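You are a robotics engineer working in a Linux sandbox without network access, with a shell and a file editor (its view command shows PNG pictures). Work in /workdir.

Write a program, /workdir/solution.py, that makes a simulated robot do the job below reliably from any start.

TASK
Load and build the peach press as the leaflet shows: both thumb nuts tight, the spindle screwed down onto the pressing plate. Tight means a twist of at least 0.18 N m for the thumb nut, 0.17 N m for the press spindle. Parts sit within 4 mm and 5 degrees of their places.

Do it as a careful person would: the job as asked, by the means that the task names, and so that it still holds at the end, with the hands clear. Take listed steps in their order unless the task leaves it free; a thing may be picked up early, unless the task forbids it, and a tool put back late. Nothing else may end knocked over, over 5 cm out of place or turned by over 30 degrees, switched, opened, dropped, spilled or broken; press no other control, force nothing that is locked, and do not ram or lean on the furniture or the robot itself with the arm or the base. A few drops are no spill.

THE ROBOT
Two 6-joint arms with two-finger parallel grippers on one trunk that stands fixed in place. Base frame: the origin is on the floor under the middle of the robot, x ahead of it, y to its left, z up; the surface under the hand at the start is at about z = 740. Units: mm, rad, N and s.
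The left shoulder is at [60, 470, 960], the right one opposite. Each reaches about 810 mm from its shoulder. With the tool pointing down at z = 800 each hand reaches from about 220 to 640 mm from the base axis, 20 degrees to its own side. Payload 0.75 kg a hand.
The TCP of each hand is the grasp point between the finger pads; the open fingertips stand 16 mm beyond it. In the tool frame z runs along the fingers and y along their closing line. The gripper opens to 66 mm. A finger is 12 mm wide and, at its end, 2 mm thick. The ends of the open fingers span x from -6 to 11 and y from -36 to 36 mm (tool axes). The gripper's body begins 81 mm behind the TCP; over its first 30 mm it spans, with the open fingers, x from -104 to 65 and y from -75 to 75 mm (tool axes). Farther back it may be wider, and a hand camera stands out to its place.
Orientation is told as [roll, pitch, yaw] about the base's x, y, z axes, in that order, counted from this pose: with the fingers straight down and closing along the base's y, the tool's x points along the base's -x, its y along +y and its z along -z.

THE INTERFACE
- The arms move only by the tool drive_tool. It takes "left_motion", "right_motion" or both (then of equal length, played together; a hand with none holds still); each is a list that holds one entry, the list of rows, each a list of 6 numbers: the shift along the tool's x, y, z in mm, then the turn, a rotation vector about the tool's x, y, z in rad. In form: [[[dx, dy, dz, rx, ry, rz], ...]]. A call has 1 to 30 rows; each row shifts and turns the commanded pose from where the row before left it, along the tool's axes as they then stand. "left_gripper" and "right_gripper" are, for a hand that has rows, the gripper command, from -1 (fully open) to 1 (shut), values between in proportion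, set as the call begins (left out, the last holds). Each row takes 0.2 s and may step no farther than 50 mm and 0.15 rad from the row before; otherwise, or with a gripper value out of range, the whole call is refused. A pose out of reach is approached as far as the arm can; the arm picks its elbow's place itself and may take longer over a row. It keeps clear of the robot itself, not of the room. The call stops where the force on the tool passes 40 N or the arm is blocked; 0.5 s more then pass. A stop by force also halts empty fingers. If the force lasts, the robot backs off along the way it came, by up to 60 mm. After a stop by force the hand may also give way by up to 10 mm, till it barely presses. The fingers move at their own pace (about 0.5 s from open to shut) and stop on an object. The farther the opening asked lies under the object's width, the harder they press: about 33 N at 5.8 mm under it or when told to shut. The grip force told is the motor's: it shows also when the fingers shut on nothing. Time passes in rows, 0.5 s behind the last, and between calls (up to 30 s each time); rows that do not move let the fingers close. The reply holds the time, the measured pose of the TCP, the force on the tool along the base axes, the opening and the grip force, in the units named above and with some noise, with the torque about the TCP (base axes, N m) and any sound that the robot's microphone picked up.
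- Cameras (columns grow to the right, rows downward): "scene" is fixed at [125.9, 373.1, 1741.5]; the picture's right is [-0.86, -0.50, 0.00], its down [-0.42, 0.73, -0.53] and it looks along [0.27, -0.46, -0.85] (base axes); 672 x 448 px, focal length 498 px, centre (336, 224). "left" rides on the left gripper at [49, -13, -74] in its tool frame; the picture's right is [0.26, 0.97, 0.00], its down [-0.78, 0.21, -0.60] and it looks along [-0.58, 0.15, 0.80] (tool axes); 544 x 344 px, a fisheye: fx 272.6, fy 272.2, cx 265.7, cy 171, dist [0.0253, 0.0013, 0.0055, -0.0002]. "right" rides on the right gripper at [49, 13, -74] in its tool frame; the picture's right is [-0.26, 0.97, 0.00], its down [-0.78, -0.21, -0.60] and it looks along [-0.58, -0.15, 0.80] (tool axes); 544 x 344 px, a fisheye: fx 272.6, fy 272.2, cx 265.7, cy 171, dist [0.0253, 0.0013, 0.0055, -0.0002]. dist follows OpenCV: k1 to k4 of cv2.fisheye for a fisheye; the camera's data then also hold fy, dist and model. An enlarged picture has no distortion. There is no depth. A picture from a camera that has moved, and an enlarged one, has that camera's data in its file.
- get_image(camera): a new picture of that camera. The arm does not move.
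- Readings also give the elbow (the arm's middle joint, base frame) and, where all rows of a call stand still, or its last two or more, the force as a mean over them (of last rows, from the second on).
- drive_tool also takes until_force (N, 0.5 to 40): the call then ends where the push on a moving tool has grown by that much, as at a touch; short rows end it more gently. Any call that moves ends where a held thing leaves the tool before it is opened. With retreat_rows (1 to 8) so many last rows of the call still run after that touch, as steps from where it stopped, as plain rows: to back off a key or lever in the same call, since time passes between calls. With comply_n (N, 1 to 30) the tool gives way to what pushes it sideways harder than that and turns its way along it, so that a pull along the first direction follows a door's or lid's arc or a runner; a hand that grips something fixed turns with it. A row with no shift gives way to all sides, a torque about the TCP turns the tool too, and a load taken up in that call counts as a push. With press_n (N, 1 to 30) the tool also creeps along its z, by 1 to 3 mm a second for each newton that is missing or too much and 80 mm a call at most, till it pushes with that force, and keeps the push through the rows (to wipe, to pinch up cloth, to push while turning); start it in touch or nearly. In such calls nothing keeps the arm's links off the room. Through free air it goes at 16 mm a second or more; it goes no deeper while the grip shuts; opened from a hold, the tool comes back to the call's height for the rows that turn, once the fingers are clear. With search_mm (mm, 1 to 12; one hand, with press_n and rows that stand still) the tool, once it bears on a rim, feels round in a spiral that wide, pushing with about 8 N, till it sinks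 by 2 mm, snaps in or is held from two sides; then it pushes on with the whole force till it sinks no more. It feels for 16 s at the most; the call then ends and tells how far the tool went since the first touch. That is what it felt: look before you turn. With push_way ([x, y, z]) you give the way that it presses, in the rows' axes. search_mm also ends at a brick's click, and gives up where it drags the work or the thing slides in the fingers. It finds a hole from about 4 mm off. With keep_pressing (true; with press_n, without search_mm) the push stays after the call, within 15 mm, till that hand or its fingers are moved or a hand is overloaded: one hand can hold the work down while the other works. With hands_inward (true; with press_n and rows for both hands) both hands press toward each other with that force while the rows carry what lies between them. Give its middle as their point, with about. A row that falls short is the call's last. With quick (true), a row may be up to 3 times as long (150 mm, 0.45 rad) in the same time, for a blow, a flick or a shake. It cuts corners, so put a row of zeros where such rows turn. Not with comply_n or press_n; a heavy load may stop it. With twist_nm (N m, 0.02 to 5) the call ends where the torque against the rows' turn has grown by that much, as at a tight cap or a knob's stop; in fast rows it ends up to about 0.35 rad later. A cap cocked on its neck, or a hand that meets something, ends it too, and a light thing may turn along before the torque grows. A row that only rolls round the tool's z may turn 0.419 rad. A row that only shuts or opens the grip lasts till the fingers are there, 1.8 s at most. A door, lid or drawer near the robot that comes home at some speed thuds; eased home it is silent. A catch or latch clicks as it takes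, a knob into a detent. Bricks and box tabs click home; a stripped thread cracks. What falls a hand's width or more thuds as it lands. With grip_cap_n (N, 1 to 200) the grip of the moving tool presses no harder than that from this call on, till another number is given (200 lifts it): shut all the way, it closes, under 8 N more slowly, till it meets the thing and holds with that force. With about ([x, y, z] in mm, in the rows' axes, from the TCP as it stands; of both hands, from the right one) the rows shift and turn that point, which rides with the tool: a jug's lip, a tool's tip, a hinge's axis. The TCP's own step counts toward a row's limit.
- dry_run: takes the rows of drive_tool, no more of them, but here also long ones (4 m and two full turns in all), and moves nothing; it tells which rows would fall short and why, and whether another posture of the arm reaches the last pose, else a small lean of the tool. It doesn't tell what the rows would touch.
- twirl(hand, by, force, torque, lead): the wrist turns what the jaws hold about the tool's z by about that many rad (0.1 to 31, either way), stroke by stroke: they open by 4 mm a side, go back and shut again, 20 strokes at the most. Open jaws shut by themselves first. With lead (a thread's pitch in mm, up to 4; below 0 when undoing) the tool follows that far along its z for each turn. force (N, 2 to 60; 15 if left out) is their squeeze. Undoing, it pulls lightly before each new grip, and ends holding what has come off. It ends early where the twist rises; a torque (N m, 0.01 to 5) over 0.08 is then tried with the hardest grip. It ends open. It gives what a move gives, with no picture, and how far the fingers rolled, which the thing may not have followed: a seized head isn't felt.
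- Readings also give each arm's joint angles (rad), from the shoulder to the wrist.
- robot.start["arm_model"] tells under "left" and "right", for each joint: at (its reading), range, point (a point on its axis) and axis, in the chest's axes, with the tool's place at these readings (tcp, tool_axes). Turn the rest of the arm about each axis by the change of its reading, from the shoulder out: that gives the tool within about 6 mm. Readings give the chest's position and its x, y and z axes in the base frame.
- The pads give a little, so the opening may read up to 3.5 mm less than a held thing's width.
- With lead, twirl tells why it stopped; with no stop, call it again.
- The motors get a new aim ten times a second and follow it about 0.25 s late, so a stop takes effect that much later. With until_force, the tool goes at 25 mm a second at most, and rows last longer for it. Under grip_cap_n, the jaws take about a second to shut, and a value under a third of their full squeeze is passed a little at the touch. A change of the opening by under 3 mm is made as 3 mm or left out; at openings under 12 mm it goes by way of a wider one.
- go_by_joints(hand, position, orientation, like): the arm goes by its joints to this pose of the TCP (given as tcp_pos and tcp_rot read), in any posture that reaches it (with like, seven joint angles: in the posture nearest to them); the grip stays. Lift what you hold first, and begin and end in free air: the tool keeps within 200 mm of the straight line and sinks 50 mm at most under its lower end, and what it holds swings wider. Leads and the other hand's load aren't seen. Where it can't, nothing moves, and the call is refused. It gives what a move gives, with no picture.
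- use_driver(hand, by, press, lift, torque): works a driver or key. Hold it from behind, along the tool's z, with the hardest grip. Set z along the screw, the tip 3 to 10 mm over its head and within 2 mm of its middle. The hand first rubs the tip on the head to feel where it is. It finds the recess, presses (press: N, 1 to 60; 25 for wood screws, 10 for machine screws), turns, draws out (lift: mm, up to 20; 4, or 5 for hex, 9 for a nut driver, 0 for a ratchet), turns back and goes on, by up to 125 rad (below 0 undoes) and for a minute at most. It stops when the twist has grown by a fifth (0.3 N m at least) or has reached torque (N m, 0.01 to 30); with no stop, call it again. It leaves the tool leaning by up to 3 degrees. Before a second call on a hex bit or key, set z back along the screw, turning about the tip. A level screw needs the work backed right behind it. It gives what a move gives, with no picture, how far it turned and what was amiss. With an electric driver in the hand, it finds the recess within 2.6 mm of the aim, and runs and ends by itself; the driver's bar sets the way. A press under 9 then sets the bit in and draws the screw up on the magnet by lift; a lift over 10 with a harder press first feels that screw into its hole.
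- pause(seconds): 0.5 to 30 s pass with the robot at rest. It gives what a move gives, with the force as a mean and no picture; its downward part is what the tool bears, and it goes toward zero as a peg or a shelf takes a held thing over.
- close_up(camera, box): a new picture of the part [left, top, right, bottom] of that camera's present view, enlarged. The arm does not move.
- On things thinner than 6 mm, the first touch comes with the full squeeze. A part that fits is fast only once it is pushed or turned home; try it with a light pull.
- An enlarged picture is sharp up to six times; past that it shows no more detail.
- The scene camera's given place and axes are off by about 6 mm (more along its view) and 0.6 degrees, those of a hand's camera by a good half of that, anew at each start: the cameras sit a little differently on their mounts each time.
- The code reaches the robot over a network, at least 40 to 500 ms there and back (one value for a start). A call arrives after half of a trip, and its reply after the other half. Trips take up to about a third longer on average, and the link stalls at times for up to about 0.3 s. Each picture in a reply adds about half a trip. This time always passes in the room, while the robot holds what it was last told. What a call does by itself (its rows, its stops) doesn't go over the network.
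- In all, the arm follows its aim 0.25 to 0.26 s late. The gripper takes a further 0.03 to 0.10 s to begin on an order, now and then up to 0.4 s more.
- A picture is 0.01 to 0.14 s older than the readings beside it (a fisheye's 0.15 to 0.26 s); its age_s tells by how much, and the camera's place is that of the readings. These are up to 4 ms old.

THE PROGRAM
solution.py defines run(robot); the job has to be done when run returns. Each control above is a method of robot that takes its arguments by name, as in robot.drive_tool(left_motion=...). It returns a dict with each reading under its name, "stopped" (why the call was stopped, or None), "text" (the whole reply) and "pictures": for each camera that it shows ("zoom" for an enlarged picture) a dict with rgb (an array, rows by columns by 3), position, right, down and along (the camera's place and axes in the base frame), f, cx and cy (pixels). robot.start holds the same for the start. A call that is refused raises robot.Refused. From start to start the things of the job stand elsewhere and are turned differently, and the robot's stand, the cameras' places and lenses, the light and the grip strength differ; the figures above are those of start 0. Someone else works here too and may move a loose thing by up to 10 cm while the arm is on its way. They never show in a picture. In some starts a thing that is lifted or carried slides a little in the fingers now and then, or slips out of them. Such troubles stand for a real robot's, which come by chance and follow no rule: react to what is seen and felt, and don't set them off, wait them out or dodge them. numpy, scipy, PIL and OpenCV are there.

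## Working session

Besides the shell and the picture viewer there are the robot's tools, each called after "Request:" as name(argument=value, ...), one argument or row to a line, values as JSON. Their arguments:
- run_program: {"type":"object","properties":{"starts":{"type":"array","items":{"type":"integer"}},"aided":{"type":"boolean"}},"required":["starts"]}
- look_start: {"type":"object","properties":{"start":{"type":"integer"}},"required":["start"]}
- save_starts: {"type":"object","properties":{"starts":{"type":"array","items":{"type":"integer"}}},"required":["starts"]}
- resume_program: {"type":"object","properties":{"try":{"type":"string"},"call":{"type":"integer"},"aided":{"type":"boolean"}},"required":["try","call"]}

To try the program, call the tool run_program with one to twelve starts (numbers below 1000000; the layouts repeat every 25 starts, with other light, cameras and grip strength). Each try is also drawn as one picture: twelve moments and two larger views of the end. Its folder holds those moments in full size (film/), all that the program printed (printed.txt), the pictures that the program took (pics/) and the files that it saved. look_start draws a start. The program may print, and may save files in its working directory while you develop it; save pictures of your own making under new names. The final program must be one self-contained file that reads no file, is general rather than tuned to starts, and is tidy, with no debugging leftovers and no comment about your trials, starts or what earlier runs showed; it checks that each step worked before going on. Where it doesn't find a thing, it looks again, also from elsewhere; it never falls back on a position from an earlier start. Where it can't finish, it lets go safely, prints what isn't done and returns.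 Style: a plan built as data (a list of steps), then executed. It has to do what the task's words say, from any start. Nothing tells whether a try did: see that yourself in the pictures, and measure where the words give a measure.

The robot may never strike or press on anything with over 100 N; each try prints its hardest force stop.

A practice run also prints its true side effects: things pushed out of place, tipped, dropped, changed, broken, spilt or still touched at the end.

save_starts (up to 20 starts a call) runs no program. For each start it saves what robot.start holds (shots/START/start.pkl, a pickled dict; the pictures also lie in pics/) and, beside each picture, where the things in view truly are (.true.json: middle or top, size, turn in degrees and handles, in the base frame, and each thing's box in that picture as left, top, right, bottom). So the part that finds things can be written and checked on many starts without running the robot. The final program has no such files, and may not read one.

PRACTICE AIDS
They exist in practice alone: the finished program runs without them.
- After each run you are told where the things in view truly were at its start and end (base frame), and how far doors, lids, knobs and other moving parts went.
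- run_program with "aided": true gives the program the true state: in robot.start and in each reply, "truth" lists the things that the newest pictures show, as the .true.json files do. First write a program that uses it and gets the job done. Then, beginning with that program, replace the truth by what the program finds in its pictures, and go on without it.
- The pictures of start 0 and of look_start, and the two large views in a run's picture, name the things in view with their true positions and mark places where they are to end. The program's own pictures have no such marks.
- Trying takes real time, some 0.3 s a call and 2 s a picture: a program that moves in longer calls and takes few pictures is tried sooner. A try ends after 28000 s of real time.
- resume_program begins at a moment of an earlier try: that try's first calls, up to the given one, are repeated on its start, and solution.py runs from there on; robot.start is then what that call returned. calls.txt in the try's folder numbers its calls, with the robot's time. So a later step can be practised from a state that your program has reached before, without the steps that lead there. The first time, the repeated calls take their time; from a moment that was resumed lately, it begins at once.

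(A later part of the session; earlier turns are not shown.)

```bash
cd /workdir && cat src/c_vision.py src/d_arm.py
```

```text
# ---------------------------------------------------------------- seeing

DIRECTIONS = 8
#COLOURS


def distance_to(mask):
    return cv2.distanceTransform((~mask).astype(np.uint8), cv2.DIST_L2, 3).clip(0, 1000)


class View:
    """An enlarged picture from a hand camera, with the arm's state when it was taken."""

    def __init__(self, picture, arm):
        self.rgb, self.arm, self.opening = picture['rgb'], arm, arm.opening
        self.focal, self.centre = float(picture['f']), np.float32([picture['cx'], picture['cy']])
        self.size = np.array(self.rgb.shape[1::-1])
        self.joints, self.paints = arm.joints, {}

    @property
    def tool(self):
        return self.arm.tool(self.joints)

    @property
    def pose(self):
        return self.tool @ self.arm.mount

    @property
    def eye(self):
        return self.pose[:3, 3]

    def project(self, points):
        """The pixels of points in the camera's frame."""
        return points[..., :2] * (self.focal / np.maximum(points[..., 2:], 5.0)) + self.centre

    def sample(self, picture, pixels, *layer):
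        column, row = ((pixels[..., i] + 0.5).clip(0, int(self.size[i]) - 1).astype(np.int32) for i in (0, 1))
        return picture[(*layer, row, column)]

    def shows(self, pose, shape, share=0.6):
        seen = carry(invert(self.pose) @ pose, shape.creases[::5, 0])
        return (self.sample(self.free, self.project(seen)) & (seen[:, 2] > 20)).mean() > share

    @cached_property
    def free(self):
        """Where the picture is not covered by the fingers; its border counts as covered."""
        free = np.pad(np.ones(self.size[::-1] - 8, np.uint8), 4)
        for side in (-1, 1):
            corners = FINGER_CORNERS * [1, side, 1] + [0, side * self.opening / 2, 0]
            hull = cv2.convexHull(self.project(carry(invert(self.arm.mount), corners)).astype(np.int32))
            cv2.fillConvexPoly(free, hull, 0)
            cv2.polylines(free, [hull], True, 0, int(self.focal * self.arm.mount_doubt / 45) + 3)
        return free > 0

    @cached_property
    def tones(self):
        return cv2.GaussianBlur(np.log(self.rgb.astype(np.float32) + 50), (0, 0), 0.9)

    @cached_property
    def edge_gaps(self):
        """For each direction of edge, every pixel's distance to the nearest such edge."""
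        smooth = cv2.GaussianBlur(self.tones, (0, 0), 0.7)
        dx, dy = cv2.Sobel(smooth, -1, 1, 0) / 8, cv2.Sobel(smooth, -1, 0, 1) / 8
        xx, xy, yy = (dx * dx).sum(2), (dx * dy).sum(2), (dy * dy).sum(2)
        strength, angle = np.sqrt(xx + yy), np.arctan2(2 * xy, xx - yy) / 2
        faint = 1e4 * np.clip(3 * np.median(strength), 0.008, 0.02)
        across = [(1e4 * strength * part(angle)).astype(np.int16) for part in (np.cos, np.sin)]
        edges = cv2.Canny(*across, faint, 1.5 * faint, L2gradient=True) > 0
        return np.array([distance_to(edges & (np.abs(wrap(angle - way, np.pi)) < 0.33))
                         for way in np.arange(DIRECTIONS) * np.pi / DIRECTIONS], np.float16)

    @property
    def colours(self):
        """Redness, blueness and brightness, as logarithms."""
        red, green, blue = np.moveaxis(np.log(cv2.GaussianBlur(self.rgb, (0, 0), 1.0).astype(np.float32) + 4), 2, 0)
        return np.dstack([red - green, blue - green, np.maximum(red, green)])

    def edge_match(self, pixels, normals, width):
        """How close each pixel is to an edge across its normal, from 0 to 1."""
        ways = np.round(heading(normals) * (DIRECTIONS / np.pi)).astype(np.int32) % DIRECTIONS
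        return np.maximum(1 - (self.sample(self.edge_gaps, pixels, ways).astype(np.float32) / width) ** 2, 0)

    def paint(self, name):
        """How well each pixel has a named colour, from 0 to 1."""
        if name not in self.paints:
            low, high = np.array(COLOURS[name], np.float32).T
            colours = self.colours - self.arm.table_colour
            beyond = np.maximum(low - colours, colours - high) / np.float32([0.05, 0.08, 0.3])
            glare = 0.8 * (name in SHINY) * (self.rgb[..., :2].min(2) > 225)
            self.paints[name] = np.clip(1 - beyond.max(2), glare, 1).astype(np.float16)
        return self.paints[name]

    def nearest_edges(self, pixels, normals, reach):
        """How far along the normals the likeliest edges lie, and how strong they are."""
        offsets = np.arange(-reach - 1.5, reach + 1.6, 0.5)
        lines = pixels[:, None] + offsets[:, None] * normals[:, None]
        tones = sum(cv2.remap(self.tones, (lines + aside * normals[:, None, ::-1] * [1, -1]).astype(np.float32), None,
                              cv2.INTER_LINEAR, borderMode=cv2.BORDER_REPLICATE) for aside in (-1.5, 0, 1.5)) / 3
        slope, offsets = length(tones[:, 2:] - tones[:, :-2]), offsets[2:-2]
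        before, peak, after = slope[:, :-2], slope[:, 1:-1], slope[:, 2:]
        merit = ((peak > before) & (peak >= after)) * np.minimum(peak, 0.09) * np.exp(-(offsets / reach) ** 2)
        best = np.arange(len(pixels)), merit.argmax(1)
        fraction = (before - after)[best] / np.minimum((before - 2 * peak + after)[best], -1e-6)
        return offsets[best[1]] + 0.25 * np.clip(fraction, -1, 1), np.where(merit[best] > 0, peak[best], 0)


class Sketch:
    """The edges and coloured spots of a shape that a view should show with the shape near a pose."""

    def __init__(self, view, shape, pose, others=()):
        self.view, self.from_base = view, invert(view.pose)
        eye = view.eye
        local_eye = carry(invert(pose), eye[None])[0]

        def shown(points):
            world = carry(pose, points)
            seen = view.sample(view.free, view.project(carry(self.from_base, world)))
            for other in others:
                seen &= ~other.hides(world, eye)
            return seen

        edges = shape.outline(local_eye)
        seen = shown(edges[:, 0])
        self.edges, self.share = edges[seen], seen.mean()
        self.spots = [(name, marks[shown(marks)]) for name, marks in shape.paints.items()]

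    def pixels(self, poses, points):
        return self.view.project(carry(self.from_base @ poses, points))

    def lines(self, poses, every=1):
        """The pixels of the edge points and the edges' normals there."""
        points, tangents = np.swapaxes(self.edges[::every], 0, 1)
        pixels = self.pixels(poses, points)
        return pixels, (self.pixels(poses, points + 0.1 * tangents) - pixels)[..., ::-1] * [-1, 1]

    def edge_score(self, poses, width, every=1):
        matches = self.view.edge_match(*self.lines(poses, every), width)
        return matches.sum(-1) / max(matches.shape[-1], 1)

    def paint_score(self, poses):
        scores = [self.view.sample(self.view.paint(name), self.pixels(poses, marks)).mean(-1, float)
                  for name, marks in self.spots if len(marks)]
        return np.mean(scores, 0) if scores else np.full(poses.shape[:-2], 0.5 if self.spots else 1.0)

    def match(self, pose, reach):
        """Pairs the edge points with edges in the picture; gives the weighted misses for any pose."""
        pixels, normals = self.lines(pose)
        normals = unit(normals)
        offsets, strength = self.view.nearest_edges(pixels, normals, reach)
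        found = pixels + offsets[:, None] * normals
        weights = np.sqrt(np.clip((strength - 0.008) / 0.06, 0, 1))
        return lambda poses: ((self.pixels(poses, self.edges[:, 0]) - found) * normals).sum(-1) * weights


@dataclass
class Fit:
    pose: np.ndarray
    edges: float = 0.0
    paint: float = 0.0
    share: float = 0.0

    @property
    def merit(self):
        return self.edges * (0.4 + 0.6 * self.paint) * min(1.0, 0.4 + self.share)

    @property
    def near_merit(self):
        """The merit from close by, where edges tell more and highlights may wash out the colour."""
        return self.edges * (0.8 + 0.2 * self.paint) * min(1.0, 0.6 + self.share)


def fit(view, shape, guess, spread, others=()):
    """The pose near a guess at which a shape best matches a view.

    `spread` is the doubt in the guess: three shifts and three turns along the base's axes.
    """
    spread = np.maximum(np.maximum(spread, 1e-5), np.r_[0, 0, 0, 0.1 * np.abs(guess[:3, 2])] * (len(shape.spins) > 1))
    return max((fit_from(view, shape, guess @ turn('z', spin * DEG), spread, others) for spin in shape.spins),
               key=lambda found: found.edges)


def fit_from(view, shape, guess, spread, others):
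    """A random search over ever smaller steps, then a least-squares match of the edges."""
    pivot = shift(*carry(guess, shape.middle[None])[0])
    random = np.random.default_rng(0)

    def posed(steps):
        return pivot @ pose_of(steps * spread) @ invert(pivot) @ guess

    sketch = Sketch(view, shape, guess, others)
    if len(sketch.edges) < 16:
        return Fit(guess)
    slope = (sketch.pixels(posed(1e-3 * np.eye(6)), sketch.edges[:, 0]) - sketch.pixels(guess, sketch.edges[:, 0])) / 1e-3
    effect = np.einsum('inu,jnu->ij', slope, slope) / len(sketch.edges)
    blur = np.sqrt(np.trace(effect) / 3)
    steps = np.vstack([np.zeros(6), random.normal(size=(int(np.clip(300 * blur, 600, 5000)), 6))])
    while blur > 0.8:
        poses = posed(steps)
        merit = (sketch.edge_score(poses, 1.5 + 0.35 * blur, len(sketch.edges) // (60 if blur > 4 else 140) + 1)
                 + 0.7 * sketch.paint_score(poses) - 0.004 * (steps ** 2).sum(1))
        parents = steps[np.argsort(-merit)[:30]]
        if blur > 5:
            sketch = Sketch(view, shape, posed(parents[0]), others)
            if len(sketch.edges) < 16:
                return Fit(guess)
        blur *= 0.7
        scatter = np.linalg.cholesky(np.linalg.inv(effect / (0.3 * blur) ** 2 + 6 * np.eye(6)))
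        steps = np.vstack([parents, np.repeat(parents, 18, 0) + random.normal(size=(540, 6)) @ scatter.T])
    step = steps[0]
    for reach in (3.5, 2.5, 2.0):
        sketch = Sketch(view, shape, posed(step), others)
        if len(sketch.edges) < 16:
            return Fit(guess)
        misses = sketch.match(posed(step), reach)
        for _ in range(4):
            miss = misses(posed(step))
            slope = (misses(posed(step + 1e-3 * np.eye(6))) - miss) / 1e-3
            weighted = slope * 0.5 / (1 + (miss / 0.6) ** 2)
            step = step - np.linalg.solve(weighted @ slope.T + np.eye(6), weighted @ miss + step)
    pose = posed(step)
    return Fit(pose, sketch.edge_score(pose, 2.5), sketch.paint_score(pose), sketch.share)


def refit(view, shape, guess, near, wide, others=()):
    """A fit from close by: within the `near` spread, or within the `wide` one if that is clearly better."""
    first = fit(view, shape, guess, near, others)
    if first.near_merit > 0.66:
        return first
    second = fit(view, shape, guess, wide, others)
    return second if second.near_merit > first.near_merit + 0.06 else first


def table_colour(views):
    """The colour of the wood as a camera shows it; other colours are told from it."""
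    colours = np.vstack([view.colours[view.free][::23] for view in views])
    warmth = colours[:, 0] - colours[:, 1]
    return np.median(colours[(warmth > 0.2) & (warmth < 1.0) & (colours[:, 2] > 4.3)], 0)


def search_spacing(shape):
    return np.clip(shape.radius / 10, 2.0, 14.0)


def patch(shape, low, high, ground):
    """The places at which to try a shape on a level rectangle."""
    return np.array(grid(*(np.arange(a, b, search_spacing(shape)) for a, b in zip(low, high)), [ground])).T


def likely_poses(view, shape, rests, places):
    """The three poses at these places in which the colours and upper edges of a shape suit a view best."""
    spacing = search_spacing(shape)
    to_camera = invert(view.pose)
    seen = carry(to_camera, places)
    margin = view.focal * (0.5 * shape.radius + 15) / np.maximum(seen[:, 2:], 20)
    inside = (seen[:, 2] > 30) & (np.abs(view.project(seen) - view.size / 2) < view.size / 2 + margin).all(1)
    for name, marks in shape.paints.items():
        reach = max(length(carry(rest, marks)).mean() for rest in rests) + 2 * spacing
        far = view.sample(distance_to(view.paint(name) > 0.5), view.project(seen))
        inside &= far * seen[:, 2] < view.focal * reach
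    places, seen, found = places[inside], seen[inside].astype(np.float32), []

    def pixels(chosen, pose, points):
        return view.project(seen[chosen, None] + (carry(pose, points) @ to_camera[:3, :3].T).astype(np.float32))

    def mean(values, where):
        shown = view.sample(view.free, where)
        return (values * shown).sum(1, np.float32) / np.maximum(shown.sum(1), 0.45 * shown.shape[1])

    for rest in rests if len(places) else ():
        edges = shape.outline(carry(invert(rest), np.array([[0, 0, 3000.0]]))[0])
        points, tangents = np.swapaxes(edges[::len(edges) // 70 + 1], 0, 1)
        sweep = shape.symmetry or 2 * np.pi * (0.1 < lean(rest) < 3)
        for pose in turn('z', np.arange(0, sweep + 1e-3, 1.3 * spacing / shape.radius)) @ rest:
            chosen, paint = np.arange(len(places)), np.ones(len(places))
            for name, marks in shape.paints.items():
                where = pixels(chosen, pose, marks)
                paint = paint * mean(view.sample(view.paint(name), where), where)
                best = np.argsort(-paint)[:300 if sweep else 4000]
                chosen, paint = chosen[best], paint[best]
            where = pixels(chosen, pose, points)
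            normals = (pixels(chosen, pose, points + 0.3 * tangents) - where)[..., ::-1] * [-1, 1]
            width = 1 + 0.9 * spacing * view.focal / seen[chosen, 2:]
            score = mean(view.edge_match(where, normals, width), where) * (0.15 + 0.85 * paint)
            found += [(score[i], shift(*places[chosen[i]]) @ pose) for i in np.argsort(-score)[:6 if sweep else 80]]
    distinct = []
    for score, pose in sorted(found, key=lambda entry: -entry[0]):
        if len(distinct) < 3 and all(length(pose[:3, 3] - other[:3, 3]) > 4 * spacing for _, other in distinct):
            distinct.append((score, pose))
    return distinct

# ---------------------------------------------------------------- the arms

OPEN = 66.0
FRICTION_BAND = np.array([0.15, 1.1, 0.35, 0.2, 0.2, 0.28]) * DEG
FINE_JOINTS = np.array([[0, 0, 0, 1, 1, 1], [1, 0, 0, 1, 1, 1], [0, 0, 1, 1, 1, 1], [1, 0, 1, 1, 1, 1], [1, 1, 1, 1, 1, 1]])
ERROR_SIZES = np.array([np.array([1.2, 0.4, 0.4, 3.0, 1.6, 2.0]) * DEG,
                        [5.0, 2.0, 1.0, 0.4 * DEG, 0.4 * DEG, 0.0],
                        [3.0, 3.0, 3.5, 0.25 * DEG, 0.25 * DEG, 0.25 * DEG]])


def camera_pose(picture):
    pose = shift(*picture['position'])
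    axes = np.array([picture['right'], picture['down'], picture['along']], float).T
    pose[:3, :3] = Rotation.from_matrix(axes).as_matrix()
    return pose


class Arm:
    """One arm with its gripper and camera. Joints are as read, poses are the calibrated ones."""

    def __init__(self, robot, side):
        self.robot, self.side, self.shoulder = robot, side, SHOULDERS[side]
        self.lens = robot.start['pictures'][side]
        self.root = self.given_root = shift(*self.shoulder)
        self.errors, self.offsets = np.zeros(18), np.zeros(6)
        self.read(robot.start)
        self.given_mount = invert(self.tool()) @ camera_pose(self.lens)
        self.mount, self.mount_doubt = self.given_mount, 6.0
        self.table_colour = None
        self.held, self.in_hand, self.grips = None, None, None
        self.aim = self.joints
        self.aim_known = False
        # How far the aim lies from the joints when their friction bears nothing.
        self.sag = np.array([0.0, -1.0, -0.2, 0.0, 0.0, 0.0]) * DEG

    def read(self, reply):
        tool = shift(*reply[self.side + '_tcp_pos'])
        tool[:3, :3] = Rotation.from_euler('xyz', reply[self.side + '_tcp_rot']).as_matrix()
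        self.joints = arm_joints(self.given_root, tool @ DOWN)
        self.readings = reply[self.side + '_joint angles']
        self.opening = reply[self.side + '_opening']
        self.force = np.array(reply[self.side + '_ft_force'])
        self.torque = np.array(reply[self.side + '_ft_torque'])
        return reply

    def frames(self, joints):
        return arm_frames(self.root, joints + self.offsets)

    def tool(self, joints=None):
        return self.frames(self.joints if joints is None else joints)[-1]

    def given_tool(self, joints):
        """The tool's pose as the robot itself reckons it."""
        return arm_frames(self.given_root, joints)[-1]

    def solve(self, tool):
        return arm_joints(self.root, tool) - self.offsets

    def correct(self, errors):
        """Takes on errors of the joints, the shoulder and the camera's mount, in units of ERROR_SIZES."""
        joints, root, mount = np.reshape(errors, (3, 6)) * ERROR_SIZES
        self.errors, self.offsets, self.root = np.array(errors), joints, self.given_root @ pose_of(root)
        self.mount = shift(*mount[:3]) @ self.given_mount @ pose_of(np.r_[0, 0, 0, mount[3:]])

    def look(self, points=None):
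        """A picture, taken at rest, that holds the points; without points, a wide one of the table below."""
        for _ in range(4):
            before = self.tool()
            self.read(self.robot.pause(seconds=0.5))
            if length(before[:3, 3] - self.tool()[:3, 3]) < 0.8:
                break
        box = [116, 0, 416, 110] if points is None else self.box_around(points)
        return View(self.robot.close_up(camera=self.side, box=box)['pictures']['zoom'], self)

    def box_around(self, points):
        seen = carry(invert(self.tool() @ self.mount), points)
        rays = np.clip(seen[:, :2] / np.maximum(seen[:, 2:], 10), -1.1, 1.1)
        middle, half = (rays.min(0) + rays.max(0)) / 2, max(np.ptp(rays, axis=0).max() / 2, 0.17)
        ends = middle + np.array([[-half, 0], [half, 0]])
        angle = np.arctan(length(ends))[:, None]
        bent = angle * (1 + sum(k * angle ** (2 * i + 2) for i, k in enumerate(self.lens['dist'])))
        pixels = unit(ends) * bent * [self.lens['f'], self.lens['fy']] + [self.lens['cx'], self.lens['cy']]
        height, width = self.lens['rgb'].shape[:2]
        row = int(np.clip(pixels[:, 1].mean(), 20, height - 20))
        return [int(np.clip(pixels[0, 0], 0, width - 60)), row - 20, int(np.clip(pixels[1, 0], 60, width)), row + 20]

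    def take_aim(self):
        """Makes the commanded pose known again. The hand has to be in free air."""
        self.aim = self.joints + self.sag
        tool = self.given_tool(self.aim)
        angles = Rotation.from_matrix((tool @ DOWN)[:3, :3]).as_euler('xyz')
        self.read(self.robot.go_by_joints(hand=self.side, position=tool[:3, 3].tolist(),
                                          orientation=angles.tolist(), like=list(self.readings)))
        self.aim_known = True

    def steps(self, aims):
        tools = self.given_tool(aims)
        return step_of(invert(tools[:-1]) @ tools[1:])

    def short_rows(self, aims):
        """Splits the steps between aims that are longer than a row may be."""
        aims = np.vstack([self.aim, aims])
        steps = self.steps(aims)
        rolling = length(steps[:, 3:5]) < 1e-5
        sizes = np.maximum(length(steps[:, :3]) / 48, length(steps[:, 3:]) / np.where(rolling, 0.41, 0.145))
        return np.vstack([np.linspace(start, end, int(size) + 2)[1:] for start, end, size in zip(aims, aims[1:], sizes)])

    def drive(self, aims, **options):
        """Commands one row for each set of joint angles; tells whether all of them ran."""
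        aims = self.short_rows(aims)
        for first in range(0, len(aims), 30):
            batch = np.vstack([self.aim, aims[first:first + 30]])
            rows = np.round(self.steps(batch), 7).tolist()
            reply = self.read(self.robot.drive_tool(**{self.side + '_motion': [rows]}, **options))
            self.aim = batch[-1]
            if reply['stopped'] or any('out of reach' in key for key in reply):
                self.aim, self.aim_known = self.joints, False
                if self.held and 'left the tool' in str(reply['stopped']):
                    raise Slipped(f'the {self.drop(fallen=True).name} slipped out of the fingers')
                return False
        return True

    def drop(self, fallen=False):
        """Stops counting the held thing as part of the hand."""
        thing, self.held = self.held, None
        thing.pose, thing.fallen = self.tool() @ self.in_hand, thing.fallen or fallen
        return thing

    def relax(self):
        """Takes the push off whatever the hand touches."""
        self.drive(np.array([(self.aim + self.joints + self.sag) / 2, self.joints + self.sag]))

    def grip(self, opening, squeeze=200.0):
        command = {self.side + '_gripper': float(np.clip(1 - 2 * opening / OPEN, -1, 1))}
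        self.drive(np.array([self.aim] * (1 if squeeze > 30 else 8)), grip_cap_n=squeeze, **command)

    def roll(self, angle, feed=0.0, stride=0.4, **options):
        """Turns the tool about its z, while it goes forward by `feed` mm."""
        share = np.linspace(0, 1, int(abs(angle) / stride) + 2)[1:]
        tools = self.given_tool(self.aim) @ shift(z=share * feed) @ turn('z', share * angle)
        return self.drive(arm_joints(self.given_root, tools), **options)

    def twist(self):
        """The torque that opposes a forward roll, with the wrist's friction in it."""
        return -self.torque @ self.tool()[:3, 2]

    def follow(self, path, pace=30.0, **options):
        """Runs through joint angles at about `pace` mm a row, leading each joint by its friction."""
        path = np.vstack([self.joints, path])
        moving = np.clip(np.diff(path, axis=0) / (0.05 * DEG), -1, 1)
        aims = np.vstack([self.aim, path[1:] + self.sag + moving * FRICTION_BAND])
        steps = self.steps(aims)
        spent = np.cumsum(np.r_[0, np.maximum(length(steps[:, :3]), 300 * length(steps[:, 3:])) + 1e-6])
        marks = np.linspace(0, spent[-1], int(spent[-1] / pace) + 2)[1:]
        rows = np.stack([np.interp(marks, spent, column) for column in aims.T], -1)
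        if not self.drive(np.vstack([rows, rows[-1]]), **options):
            return False
        sliding = (np.abs(moving[-1]) == 1) & (np.abs(path[-1] - path[len(path) * 2 // 3 - 1]) > FRICTION_BAND)
        self.sag += sliding * 0.6 * np.clip(path[-1] - self.joints, -0.7 * DEG, 0.7 * DEG)
        return True

    def straight(self, goal, pace=15.0, **options):
        """Moves the tool along a straight line."""
        step = step_of(invert(self.tool()) @ goal)
        count = int(max(length(step[:3]), 200 * length(step[3:])) / 10) + 1
        return self.follow(self.solve(between(self.tool(), goal, count)), pace, **options)

    def settle(self, goal, riding=np.eye(4), across=0.5, upright=1.0, spin=2 * DEG, tries=10):
        """Brings a frame that rides with the tool to the goal, by the lightest joints that can do it."""
        scale = np.array([across, across, upright, 1.2 * DEG, 1.2 * DEG, spin])

        def miss(joints):
            now = self.tool(joints) @ riding
            return np.concatenate([goal[:3, 3] - now[..., :3, 3], step_of(goal @ invert(now))[..., 3:]], -1) / scale

        def size(error):
            return max(length(error[:2]), abs(error[2]), length(error[3:]))

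        for _ in range(tries):
            error = miss(self.joints)
            if size(error) < 1 and abs(self.aim - self.joints - self.sag)[1] < FRICTION_BAND[1] / 2:
                return True
            slope = (error - miss(self.joints + 1e-4 * np.eye(6))).T / 1e-4
            for used in FINE_JOINTS:
                part = slope * used
                wanted = np.linalg.solve(part.T @ part + np.eye(6) / (3 * DEG) ** 2, part.T @ error)
                if size(error - part @ wanted) < 0.85:
                    break
            wanted *= min(1, 2 * DEG / np.abs(wanted).max())
            reversing = (wanted * (self.aim - self.joints - self.sag) < 0) & (np.abs(wanted) > 0.05 * DEG)
            aim = self.aim + 0.7 * wanted + reversing * np.sign(wanted) * FRICTION_BAND
            before, aim[1] = self.joints[1], self.joints[1] + wanted[1] + self.sag[1]
            pulse = aim + np.sign(wanted) * FRICTION_BAND * (np.arange(6) == 1)
            if not self.drive(np.array([(self.aim + pulse) / 2, pulse, pulse, aim] if used[1] else [aim])):
                return False
            self.sag[1] += used[1] * 0.5 * np.clip(before + wanted[1] - self.joints[1], -DEG, DEG)
        return size(miss(self.joints)) < 1
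```

```bash
cd /workdir && cat src/e_room.py src/f_finding.py
```

```text
# ---------------------------------------------------------------- room to move

# Cuts through a finger along the tool's z: (z, least x, greatest x, thickness).
FINGER = [(14.5, -3, 8, 3), (11, -4.5, 9.5, 4.5), (6, -6, 11, 6.5), (0, -8, 13, 9), (-9, -12, 16, 13),
          (-19, -16, 19, 18), (-31, -21, 22, 22), (-45, -27, 27, 27), (-60, -27, 27, 28)]


def hand_spheres(opening):
    """Spheres (x, y, z, radius) that fill the gripper, the fingertips first and with the least to spare."""
    spheres = [(x, side * (opening + thick) / 2, z, thick / 2) for z, low, high, thick in FINGER for side in (-1, 1)
               for x in (low + thick / 2, (low + high) / 2, high - thick / 2)]
    spheres += [(x, y, -83, 15) for x in (-9, 9) for y in range(-66, 67, 22)]
    spheres += [(48, y, -82, 20) for y in (-18, 0, 18)]
    spheres += [(x, y, -114, 24) for x in (-102, -84) for y in (-13, 13)]
    spheres += [(0, 0, z, 33) for z in (-140, -170, -200)] + [(-20, 0, -110, 30), (-60, 0, -114, 27)]
    spheres = np.array(spheres, float)
    spheres[:, 3] += np.interp(spheres[:, 2], [-80, -20, 5], [4, 1.5, 0])
    return spheres


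TIP_SPHERES = 36
UPPER_ARM_SPHERES = np.array([(0, 0, 0, 55), (ELBOW_OFFSET, 0, 0, 50)])
FOREARM_SPHERES = np.array([(0, 0, -back, 34) for back in range(0, 241, 40)], float)


def arm_spheres(arm, joints, hand):
    """The centres and the radii of the spheres of a hand and of its arm."""
    links = list(zip(arm.frames(joints), (UPPER_ARM_SPHERES, FOREARM_SPHERES, hand)))[::-1]
    return (np.concatenate([carry(frame, spheres[:, :3]) for frame, spheres in links], -2),
            np.concatenate([spheres[:, 3] for _, spheres in links]))


class Room:
    """The table and all that is known to stand on it."""

    def __init__(self, arms, things):
        self.arms, self.things = arms, things
        self.front, self.right = 300.0, -610.0
        self.floor = TABLE + 265

    def others(self, *left_out):
        return [thing for thing in self.things if thing.pose is not None and thing not in left_out]

    def resting_places(self, thing, low, high, raised):
        """The places in a rectangle where a thing could lie: on the table beside the other parts, or on top of things."""
        places, others = patch(thing.shape, low, high, TABLE), self.others(thing)
        margin = 0.3 * min(thing.shape.radius, 30)
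        if raised:
            levels = spots([0], [0], 0) + np.arange(150, 0, -4)[:, None] * [0, 0, 1]
            borne = gap_to(others, places[:, None] + levels, margin) < margin
            return (places + levels[borne.argmax(1)] - [0, 0, margin - 2])[borne.any(1)]
        parts = [other for other in others if thing.shape in GRIPS and other.shape not in TRAYS]
        parts += [Thing('', BEHIND_LEAFLET, other.pose) for other in others if other.shape is LEAFLET]
        return places[gap_to(parts, places + [0, 0, 8], margin) > margin]

    def bears(self, thing, pose):
        """Whether a thing in a pose touches the table or another thing."""
        points = carry(pose, thing.shape.creases[:, 0])
        return min(points[:, 2].min() - TABLE, gap_to(self.others(thing), points, 6).min()) < 6

    def bed(self, thing):
        """Slides a thing along the line of sight onto what bears it, as one picture tells distance poorly."""
        shape, others = thing.shape, self.others(thing)
        rest = min(thing.rests, key=lambda pose: (round(abs(lean(pose) - lean(thing.pose)) / 0.4), pose[2, 3]))
        if shape not in GRIPS or abs(lean(rest) - lean(thing.pose)) > 0.08 + shape.wobble:
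            return
        column = shift(*thing.middle[:2], TABLE + np.arange(PEDESTAL) + 0.5)[:, :3, 3]
        ground = TABLE + sum((tray.distance(column) < 0).sum() for tray in others if tray.shape in (DISH, BOARD))
        points = carry(thing.pose, shape.creases[::3, 0])
        if (shape.wobble < 0.02 and ground > TABLE) or all(other.distance(points).min() > 4 for other in others):
            axis, pivot = unit(np.cross([0, 0, 1], thing.pose[:3, 2])), shift(*thing.middle)
            levelled = pivot @ pose_of(np.r_[0, 0, 0, axis * (lean(rest) - lean(thing.pose))]) @ invert(pivot)
            sight = thing.middle - thing.seen_from
            height = ground + carry(rest, shape.middle[None])[0, 2] - thing.middle[2]
            if abs(height) < 25:
                thing.pose = shift(*sight * height / sight[2]) @ levelled @ thing.pose
        elif lean(rest) < 0.1:
            backs = shift(*np.outer(unit(thing.seen_from - thing.middle), np.arange(0, 6, 0.5)))
            sunk = np.min([other.distance(carry(backs, points)).min(1) for other in others], 0)
            thing.pose = backs[np.minimum(sunk, 0).argmax()] @ thing.pose

    @contextmanager
    def minding(self, arm, joints):
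        """Counts an arm that stands still in a posture among the things."""
        spheres = np.column_stack(arm_spheres(arm, joints, hand_spheres(arm.opening)))
        self.things.append(Thing('arm', Shape([Balls(spheres)]), shift()))
        try:
            yield
        finally:
            self.things.pop()

    def gaps(self, arm, joints, opening=None, left_out=()):
        """How far each of an arm's spheres is from all else; with no opening given, the hand is taken as it is."""
        hand = hand_spheres(arm.opening if opening is None else opening)
        if opening is None and arm.held:
            load = carry(arm.in_hand, arm.held.shape.creases[::3, 0])
            hand, left_out = np.vstack([hand, np.c_[load, np.zeros(len(load))]]), [arm.held, *left_out]
        centres, radii = arm_spheres(arm, joints, hand)
        x, y, z = np.moveaxis(centres, -1, 0)
        trunk = corner_distance(x - 178, z - 828)
        column = corner_distance(np.hypot(x - arm.shoulder[0], y - arm.shoulder[1]) - 110, z - 900)
        things = gap_to(self.others(*left_out), centres, radii + 30)
        least = np.minimum.reduce([z - self.floor, y - self.right + 20, trunk, column, things])
        return np.minimum(least - radii, 30.0)

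    def clearance(self, arm, joints, opening=None, left_out=()):
        return self.gaps(arm, joints, opening, left_out).min(-1)

    def way_up(self, arm, joints, extra):
        """The postures straight up from one, to `extra` mm over where the hand is in the open, if the arm can."""
        path = arm.solve(shift(z=np.arange(0, 241, 10)) @ arm.tool(joints))
        gaps = self.clearance(arm, path)
        fine = (joint_margin(path) > -0.1) & (gaps > min(gaps[0] - 1, 5))
        fine[1:] &= np.abs(np.diff(path, axis=0)).max(1) < 0.2
        fine[0] = True
        path, gaps = path[np.minimum.accumulate(fine)], gaps[np.minimum.accumulate(fine)]
        return path[:np.argmax(np.minimum(gaps, 19)) + 1 + extra // 10]

    def arc(self, arm, start, goal):
        """A way through the joint angles, raised at the shoulder by as much as it takes to be clear."""
        share = np.linspace(0, 1, 61)[:, None]
        ends = self.clearance(arm, np.array([start, goal])) - 2
        for lift in np.array([0, 2, 4, 7, 10, 14, 20, 30, 42, 56]) * DEG:
            for wait in (0.0, 0.15, 0.25) if lift else (0.0,):
                progress = np.clip((share - wait) / (1 - 2 * wait), 0, 1)
                path = start + (goal - start) * (3 - 2 * progress) * progress ** 2
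                path[:, 1:2] -= lift * np.sin(np.pi / 2 * np.minimum(4 * np.minimum(share, 1 - share), 1))
                places = arm.tool(path)[:, :3, 3]
                needed = np.minimum(ends[0] + 0.1 * length(places - places[0]),
                                    ends[1] + 0.1 * length(places - places[-1]))
                if path[:, 1].min() > JOINT_LOW[1] and (self.clearance(arm, path) >= np.minimum(needed, 22)).all():
                    return path[1:]
        return None

    def way(self, arm, goal, headroom):
        """The three legs of a way to a posture: straight up into the open, across, and straight down."""
        first = [int(np.clip(TABLE + 60 + headroom - arm.tool(end)[2, 3], 0, headroom)) for end in (arm.joints, goal)]
        for extra_up, extra_down in (first, (0, 0), (30, 30), (0, 80), (80, 0), (80, 80), (160, 160)):
            up, down = self.way_up(arm, arm.joints, extra_up), self.way_up(arm, goal, extra_down)[::-1]
            across = self.arc(arm, up[-1], down[0])
            if across is not None:
                return up[1:], across, down[1:]
        return None

    def travel(self, arm, goal, must=True):
        """Takes the arm to a posture, a load on a low way; after a stop it goes on higher and more slowly."""
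        for headroom, pace in ((0, 30) if arm.held else (40, 42), (80, 18), (240, 12)):
            legs = self.way(arm, goal, headroom)
            if legs is None:
                break
            if not arm.aim_known:
                arm.take_aim()
            if all(arm.follow(leg, min(pace, limit)) for leg, limit in zip(legs, (15, pace, 12)) if len(leg)):
                return True
            print(f'The {arm.side} arm was stopped on its way.')
        if must:
            raise Trouble(f'the {arm.side} arm has no clear way')
        return False

    def park(self, arm):
        posture = arm.solve(shift(*arm.shoulder + [320, 0, 125]) @ DOWN)
        if np.abs(arm.joints - posture).max() > 0.1:
            self.travel(arm, posture)

    def make_way(self, arm):
        for other in self.arms:
            if other is not arm:
                self.park(other)

# ---------------------------------------------------------------- finding things

SURVEYS = [[(380, 430, -8), (520, 400, 15), (480, 150, 20), (380, 150, -8)],
           [(340, 280, -14), (450, 520, 8), (580, 470, 28), (540, 260, 28), (420, 100, 12)],
           [(310, 480, -16), (440, 300, 0), (500, 200, 24), (340, 140, -14)]]
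WHOLE_TABLE = (130, -820), (1020, 680)
LOADS = {DISH: (RING,), BOARD: (DRAIN, DIVIDER, PRESSER)}
SIGHTING_NOISE = np.array([0.4, 0.4, 0.4, 0.1 * DEG, 0.1 * DEG, 0.1 * DEG])


def doubt(shape, across, wobble=None):
    """The spread for a fit of a lying thing whose place is known to about `across` mm."""
    wobble = shape.wobble if wobble is None else wobble
    turned = across / shape.radius if shape.symmetry or wobble > 0.02 else 0
    return [across, across, 0.7 + 40 * wobble, wobble, wobble, min(turned, 0.2)]


def extent(thing, margin):
    """Points around a thing, for a picture to hold."""
    points = carry(thing.pose, thing.shape.creases[::3, 0])
    return points + margin * unit(points - thing.middle)


def on_table(pose):
    return shift(*pose[:2, 3], TABLE) @ turn('z', heading(pose[:3, 0]))


def aligned(goal, pose, shape):
    """The goal, turned about its z as near to a pose as the shape's symmetry allows."""
    relative = invert(goal) @ pose
    angle = np.arctan2(relative[1, 0] - relative[0, 1], relative[0, 0] + relative[1, 1])
    return goal @ turn('z', angle - wrap(angle, shape.symmetry) if shape.symmetry else angle)


class Scout:
    """Finds the things in the arms' pictures, and calibrates the arms on the press base."""

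    def __init__(self, arms, room, base):
        self.arms, self.room, self.base = arms, room, base
        self.sightings = []
        self.mirages = []   # where a shape seemed to be, but was not on a closer look

    def survey(self, stations):
        views = []
        for arm in self.arms:
            self.room.make_way(arm)
            for x, y, tilt in stations:
                tool = shift(x, y * np.sign(arm.shoulder[1]), 1090) @ pointing(0, tilt * DEG)
                self.room.travel(arm, arm.solve(tool))
                views.append(arm.look())
            self.room.park(arm)
            if arm.table_colour is None:
                arm.table_colour = table_colour(views[-len(stations):])
        return views

    def clashes(self, thing, pose):
        """Whether a thing in a pose would be where another is, or where it was seen not to be."""
        points = carry(pose, thing.shape.creases[:, 0])
        middle = carry(pose, thing.shape.middle[None])[0]
        depth = 3.5 if thing.shape in GRIPS else 7.0
        twins = [carry(self.base.pose @ solid.pose, thing.shape.middle[None])[0]
                 for solid in self.base.shape.solids if getattr(solid, 'shape', None) is thing.shape]
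        twins += [place for shape, place in self.mirages if shape is thing.shape]
        return (any(length(middle - twin) < 14 for twin in twins)
                or any((other.distance(points) < -depth).mean() > 0.06
                       or max(thing.shape.radius, other.shape.radius) < 70 and length(middle - other.middle) < 22
                       for other in self.room.others(thing)))

    def find(self, thing, views, area=WHOLE_TABLE, spread=None, raised=False):
        """Looks for a thing all over an area, on the table or `raised` on others; gives it a pose if it is there.

        With a `spread` of its own, for an arm not yet calibrated or a fallen thing, a single view has to do.
        """
        shape, others = thing.shape, self.room.others(thing)
        places, rests = self.room.resting_places(thing, *area, raised), thing.bare_rests if raised else thing.rests
        found = [(score, view, pose) for view in views for score, pose in likely_poses(view, shape, rests, places)]
        found = [entry for entry in sorted(found, key=lambda entry: -entry[0])
                 if raised or not self.clashes(thing, entry[2])]
        best, best_merit = None, 0.42
        for _, view, pose in found[:8]:
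            first = fit(view, shape, pose, spread or doubt(shape, 2 + shape.radius / 18), others)
            if (first.merit < 0.35 or self.clashes(thing, first.pose)
                    or shape in TRAYS and not view.shows(first.pose, shape, 0.45)
                    or raised and not self.room.bears(thing, first.pose)):
                continue
            merits = [first.merit]
            if not spread:
                witnesses = [other for other in views if other is not view and other.shows(first.pose, shape)]
                checks = [fit(other, shape, first.pose, doubt(shape, 2.5), others) for other in witnesses[:3]]
                merits += [check.merit for check in checks if check.share > 0.6]
            merit = (sum(merits) + 0.4) / (len(merits) + 1)
            if merit > best_merit:
                best, best_merit, thing.seen_from = first.pose, merit, view.eye
            if best_merit > 0.66:
                break
        if best is not None:
            thing.pose, thing.merit = best, best_merit
        return best is not None

    def confirm(self, thing):
        """Takes a closer look at a part that was not seen clearly; tells whether it is there."""
        if thing.merit > 0.52 or thing.shape not in GRIPS:
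            return True
        views = (self.look_down_on(self.nearest_first(thing.middle)[0], thing.middle, tilt, thing.shape.radius + 40, 330)
                 for tilt in (0, 30 * DEG))
        merits = []
        for view in filter(None, views):
            seen = fit(view, thing.shape, thing.pose, doubt(thing.shape, 5), self.room.others(thing))
            merits.append(seen.near_merit)
            if seen.near_merit > 0.5:
                thing.pose, thing.seen_from = seen.pose, view.eye
                return True
        self.mirages += [(thing.shape, thing.middle)] * bool(merits)
        return not merits

    def find_all(self, views):
        """Looks for the things that have no pose yet, a tray first under its load; gives those still missing."""
        for thing in self.room.things:
            loads = [other.middle[:2] for other in self.room.others() if other.shape in LOADS.get(thing.shape, ())]
            for area in [(load - 110, load + 110) for load in loads] + [WHOLE_TABLE]:
                for _ in range(3):
                    if thing.pose is not None or not self.find(thing, views, area) or self.confirm(thing):
                        break
                    thing.pose = None
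        return [thing for thing in self.room.things if thing.pose is None]

    def find_table_edges(self, views):
        """Takes the table to begin where most of a line across the pictures shows wood."""
        def first_wooden(lines):
            wood = shown = 0
            for view in views:
                seen = carry(invert(view.pose), lines)
                free = view.sample(view.free, view.project(seen)) & (seen[..., 2] > 30)
                wood, shown = wood + (free * view.sample(view.paint('wood'), view.project(seen))).sum(1, float), shown + free.sum(1)
            return lines[np.argmax(np.minimum.accumulate((wood > 0.35 * shown)[::-1])[::-1] & (shown > 0)), 0]

        across, along = np.arange(0, 250, 4.0), np.linspace(0, 1, 80)
        self.room.front = first_wooden(shift(100 + across[:, None], 1000 * along - 500, TABLE)[..., :3, 3])[0]
        self.room.right = first_wooden(shift(300 + 500 * along, across[:, None] - 830, TABLE)[..., :3, 3])[1]

    def calibration_postures(self, arm, count):
        """Postures, as unlike each other as can be, from which the camera sees the base."""
        azimuth, tilt, spin, far = grid(np.arange(-180, 180, 20) * DEG, np.arange(0, 66, 13) * DEG,
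                                        np.arange(-180, 180, 45) * DEG, [230, 300, 380, 460, 560])
        tools = pointing(azimuth, tilt, spin)
        target = self.base.pose[:3, 3] + [0, 0, 40]
        tools[:, :3, 3] = target - (far[:, None] * (tools[:, :3, :3] @ [-0.16, 0, 0.99])
                                    + tools[:, :3, :3] @ arm.mount[:3, 3])
        joints = arm.solve(tools)
        good = (joint_margin(joints) > 0.05) & (joints[:, 4] > 0.4) & (tools[:, 2, 3] > 1030)
        good[good] = self.room.clearance(arm, joints[good]) > 22
        joints, far = joints[good], far[good]
        chosen = [far.argmin()]
        while len(chosen) < count:
            apart = length((joints[:, None] - joints[chosen]) * [1, 2, 1.5, 0.7, 1, 0.5]).min(1)
            chosen.append((apart / far ** 1.5).argmax())
        return sorted(joints[chosen], key=lambda posture: posture[5])

    def calibrate(self, arm):
        """Looks at the base from many sides to learn where the arm and its camera truly are."""
        good = 0
        for count in (8, 12):
            for joints in self.calibration_postures(arm, count):
                if not self.room.travel(arm, joints, must=False):
                    continue
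                far = length(arm.tool()[:3, 3] - self.base.middle) + 80
                view = arm.look(extent(self.base, 15 + far * (0.04 if good > 1 else 0.12)))
                seen = fit(view, self.base.shape, self.base.pose, [0.05 * far] * 3 + [0.05] * 3)
                if seen.merit > 0.5:
                    self.sightings.append((arm, view.joints, invert(view.pose) @ seen.pose))
                    self.solve_errors()
                    good += 1
            if good >= 6:
                arm.mount_doubt = 1.2
                return self.room.park(arm)
        raise Trouble(f'the {arm.side} camera did not see the press base clearly')

    def solve_errors(self):
        start = shift(*self.base.pose[:2, 3], TABLE) @ turn('z', heading(self.base.pose[:3, 0]))

        def misses(values):
            self.base.pose = start @ shift(*values[:2]) @ turn('z', values[2] / 100)
            parts = [values[3:]]
            for arm, errors in zip(self.arms, values[3:].reshape(2, -1)):
                arm.correct(errors)
                own = [sighting[1:] for sighting in self.sightings if sighting[0] is arm]
                if own:
                    joints, seen = map(np.array, zip(*own))
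                    miss = step_of(invert(self.base.pose) @ arm.tool(joints) @ arm.mount @ seen)
                    parts.append((miss / SIGHTING_NOISE).ravel())
            return np.concatenate(parts)

        first = np.concatenate([np.zeros(3)] + [arm.errors for arm in self.arms])
        misses(least_squares(misses, first, loss='soft_l1', f_scale=2, max_nfev=40).x)

    def nearest_first(self, point):
        return sorted(self.arms, key=lambda arm: length(arm.shoulder - point))

    def look_down_on(self, arm, point, tilt, radius=150, far=260):
        """A picture of all that lies around a point, or None if the arm can't take it."""
        toward = heading(point - arm.shoulder)
        tools = pointing(toward + np.array([0, 0.5, -0.5])[:, None], tilt + np.arange(0, 50, 8) * DEG).reshape(-1, 4, 4)
        tools[:, :3, 3] = point - far * tools[:, :3, 2]
        joints = arm.solve(tools)
        good = (joint_margin(joints) > 0.05) & (self.room.clearance(arm, joints) > 25)
        self.room.make_way(arm)
        if good.any() and self.room.travel(arm, joints[good.argmax()], must=False):
            return arm.look(point + around(radius, 0))
        return None

    def examine(self, thing):
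        """Tells from a close picture which way up a fallen thing lies; False if it is not there after all."""
        shape, others, middle = thing.shape, self.room.others(thing), thing.middle
        view = self.look_down_on(self.nearest_first(middle)[0], middle, 0, shape.radius + 25, 130 + shape.radius)
        if view is None:
            return True
        ground = max(carry(thing.pose, shape.creases[:, 0])[:, 2].min() - 3, TABLE)
        places = patch(shape, middle[:2] - 30, middle[:2] + 30, ground)
        guesses = [pose for rest in thing.bare_rests for _, pose in likely_poses(view, shape, [rest], places)[:2]]
        fits = [fit(view, shape, guess, [3, 3, 4, 0.12, 0.12, 0.12], others) for guess in guesses + [thing.pose]]
        best = max(fits, key=lambda seen: seen.near_merit + 0.03 * np.cos(lean(seen.pose)))
        if best.near_merit > 0.45:
            thing.pose, thing.seen_from = best.pose, view.eye
        return best.near_merit > 0.45

    def finds(self, thing):
        """Tells for each of ever wider ways to look for a thing whether it was found so."""
        point = np.r_[thing.middle[:2], TABLE]
        arm, near, leaning = self.nearest_first(point)[0], (point[:2] - 230, point[:2] + 230), [4, 4, 6, 0.2, 0.2, 0.1]
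        views = []
        for tilt, radius, far in ((0, 150, 260), (20 * DEG, 260, 360)):
            views += filter(None, [self.look_down_on(arm, point, tilt, radius, far)])
            yield self.find(thing, views[-1:], near)
        for raised in (True, False) if thing.shape in GRIPS else ():
            yield self.find(thing, views, near, leaning, raised)
        for stations in SURVEYS:
            yield self.find(thing, self.survey(stations)) and self.confirm(thing)

    def search(self, thing, lost=True):
        """Looks for a thing that is not where it was: around that place first, then all over the table."""
        if lost:
            print(f'{thing.name}: looking for it again')
        last_pose = thing.pose
        self.room.floor += 70
        try:
            if not any(found and (not thing.fallen or self.examine(thing)) for found in self.finds(thing)):
                thing.pose = last_pose
                raise Trouble(f'the {thing.name} is nowhere to be seen')
        finally:
            self.room.floor -= 70
        if thing.shape.symmetry == np.pi and not thing.fallen:
            thing.pose = aligned(thing.pose, last_pose, thing.shape)
        self.room.bed(thing)
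```

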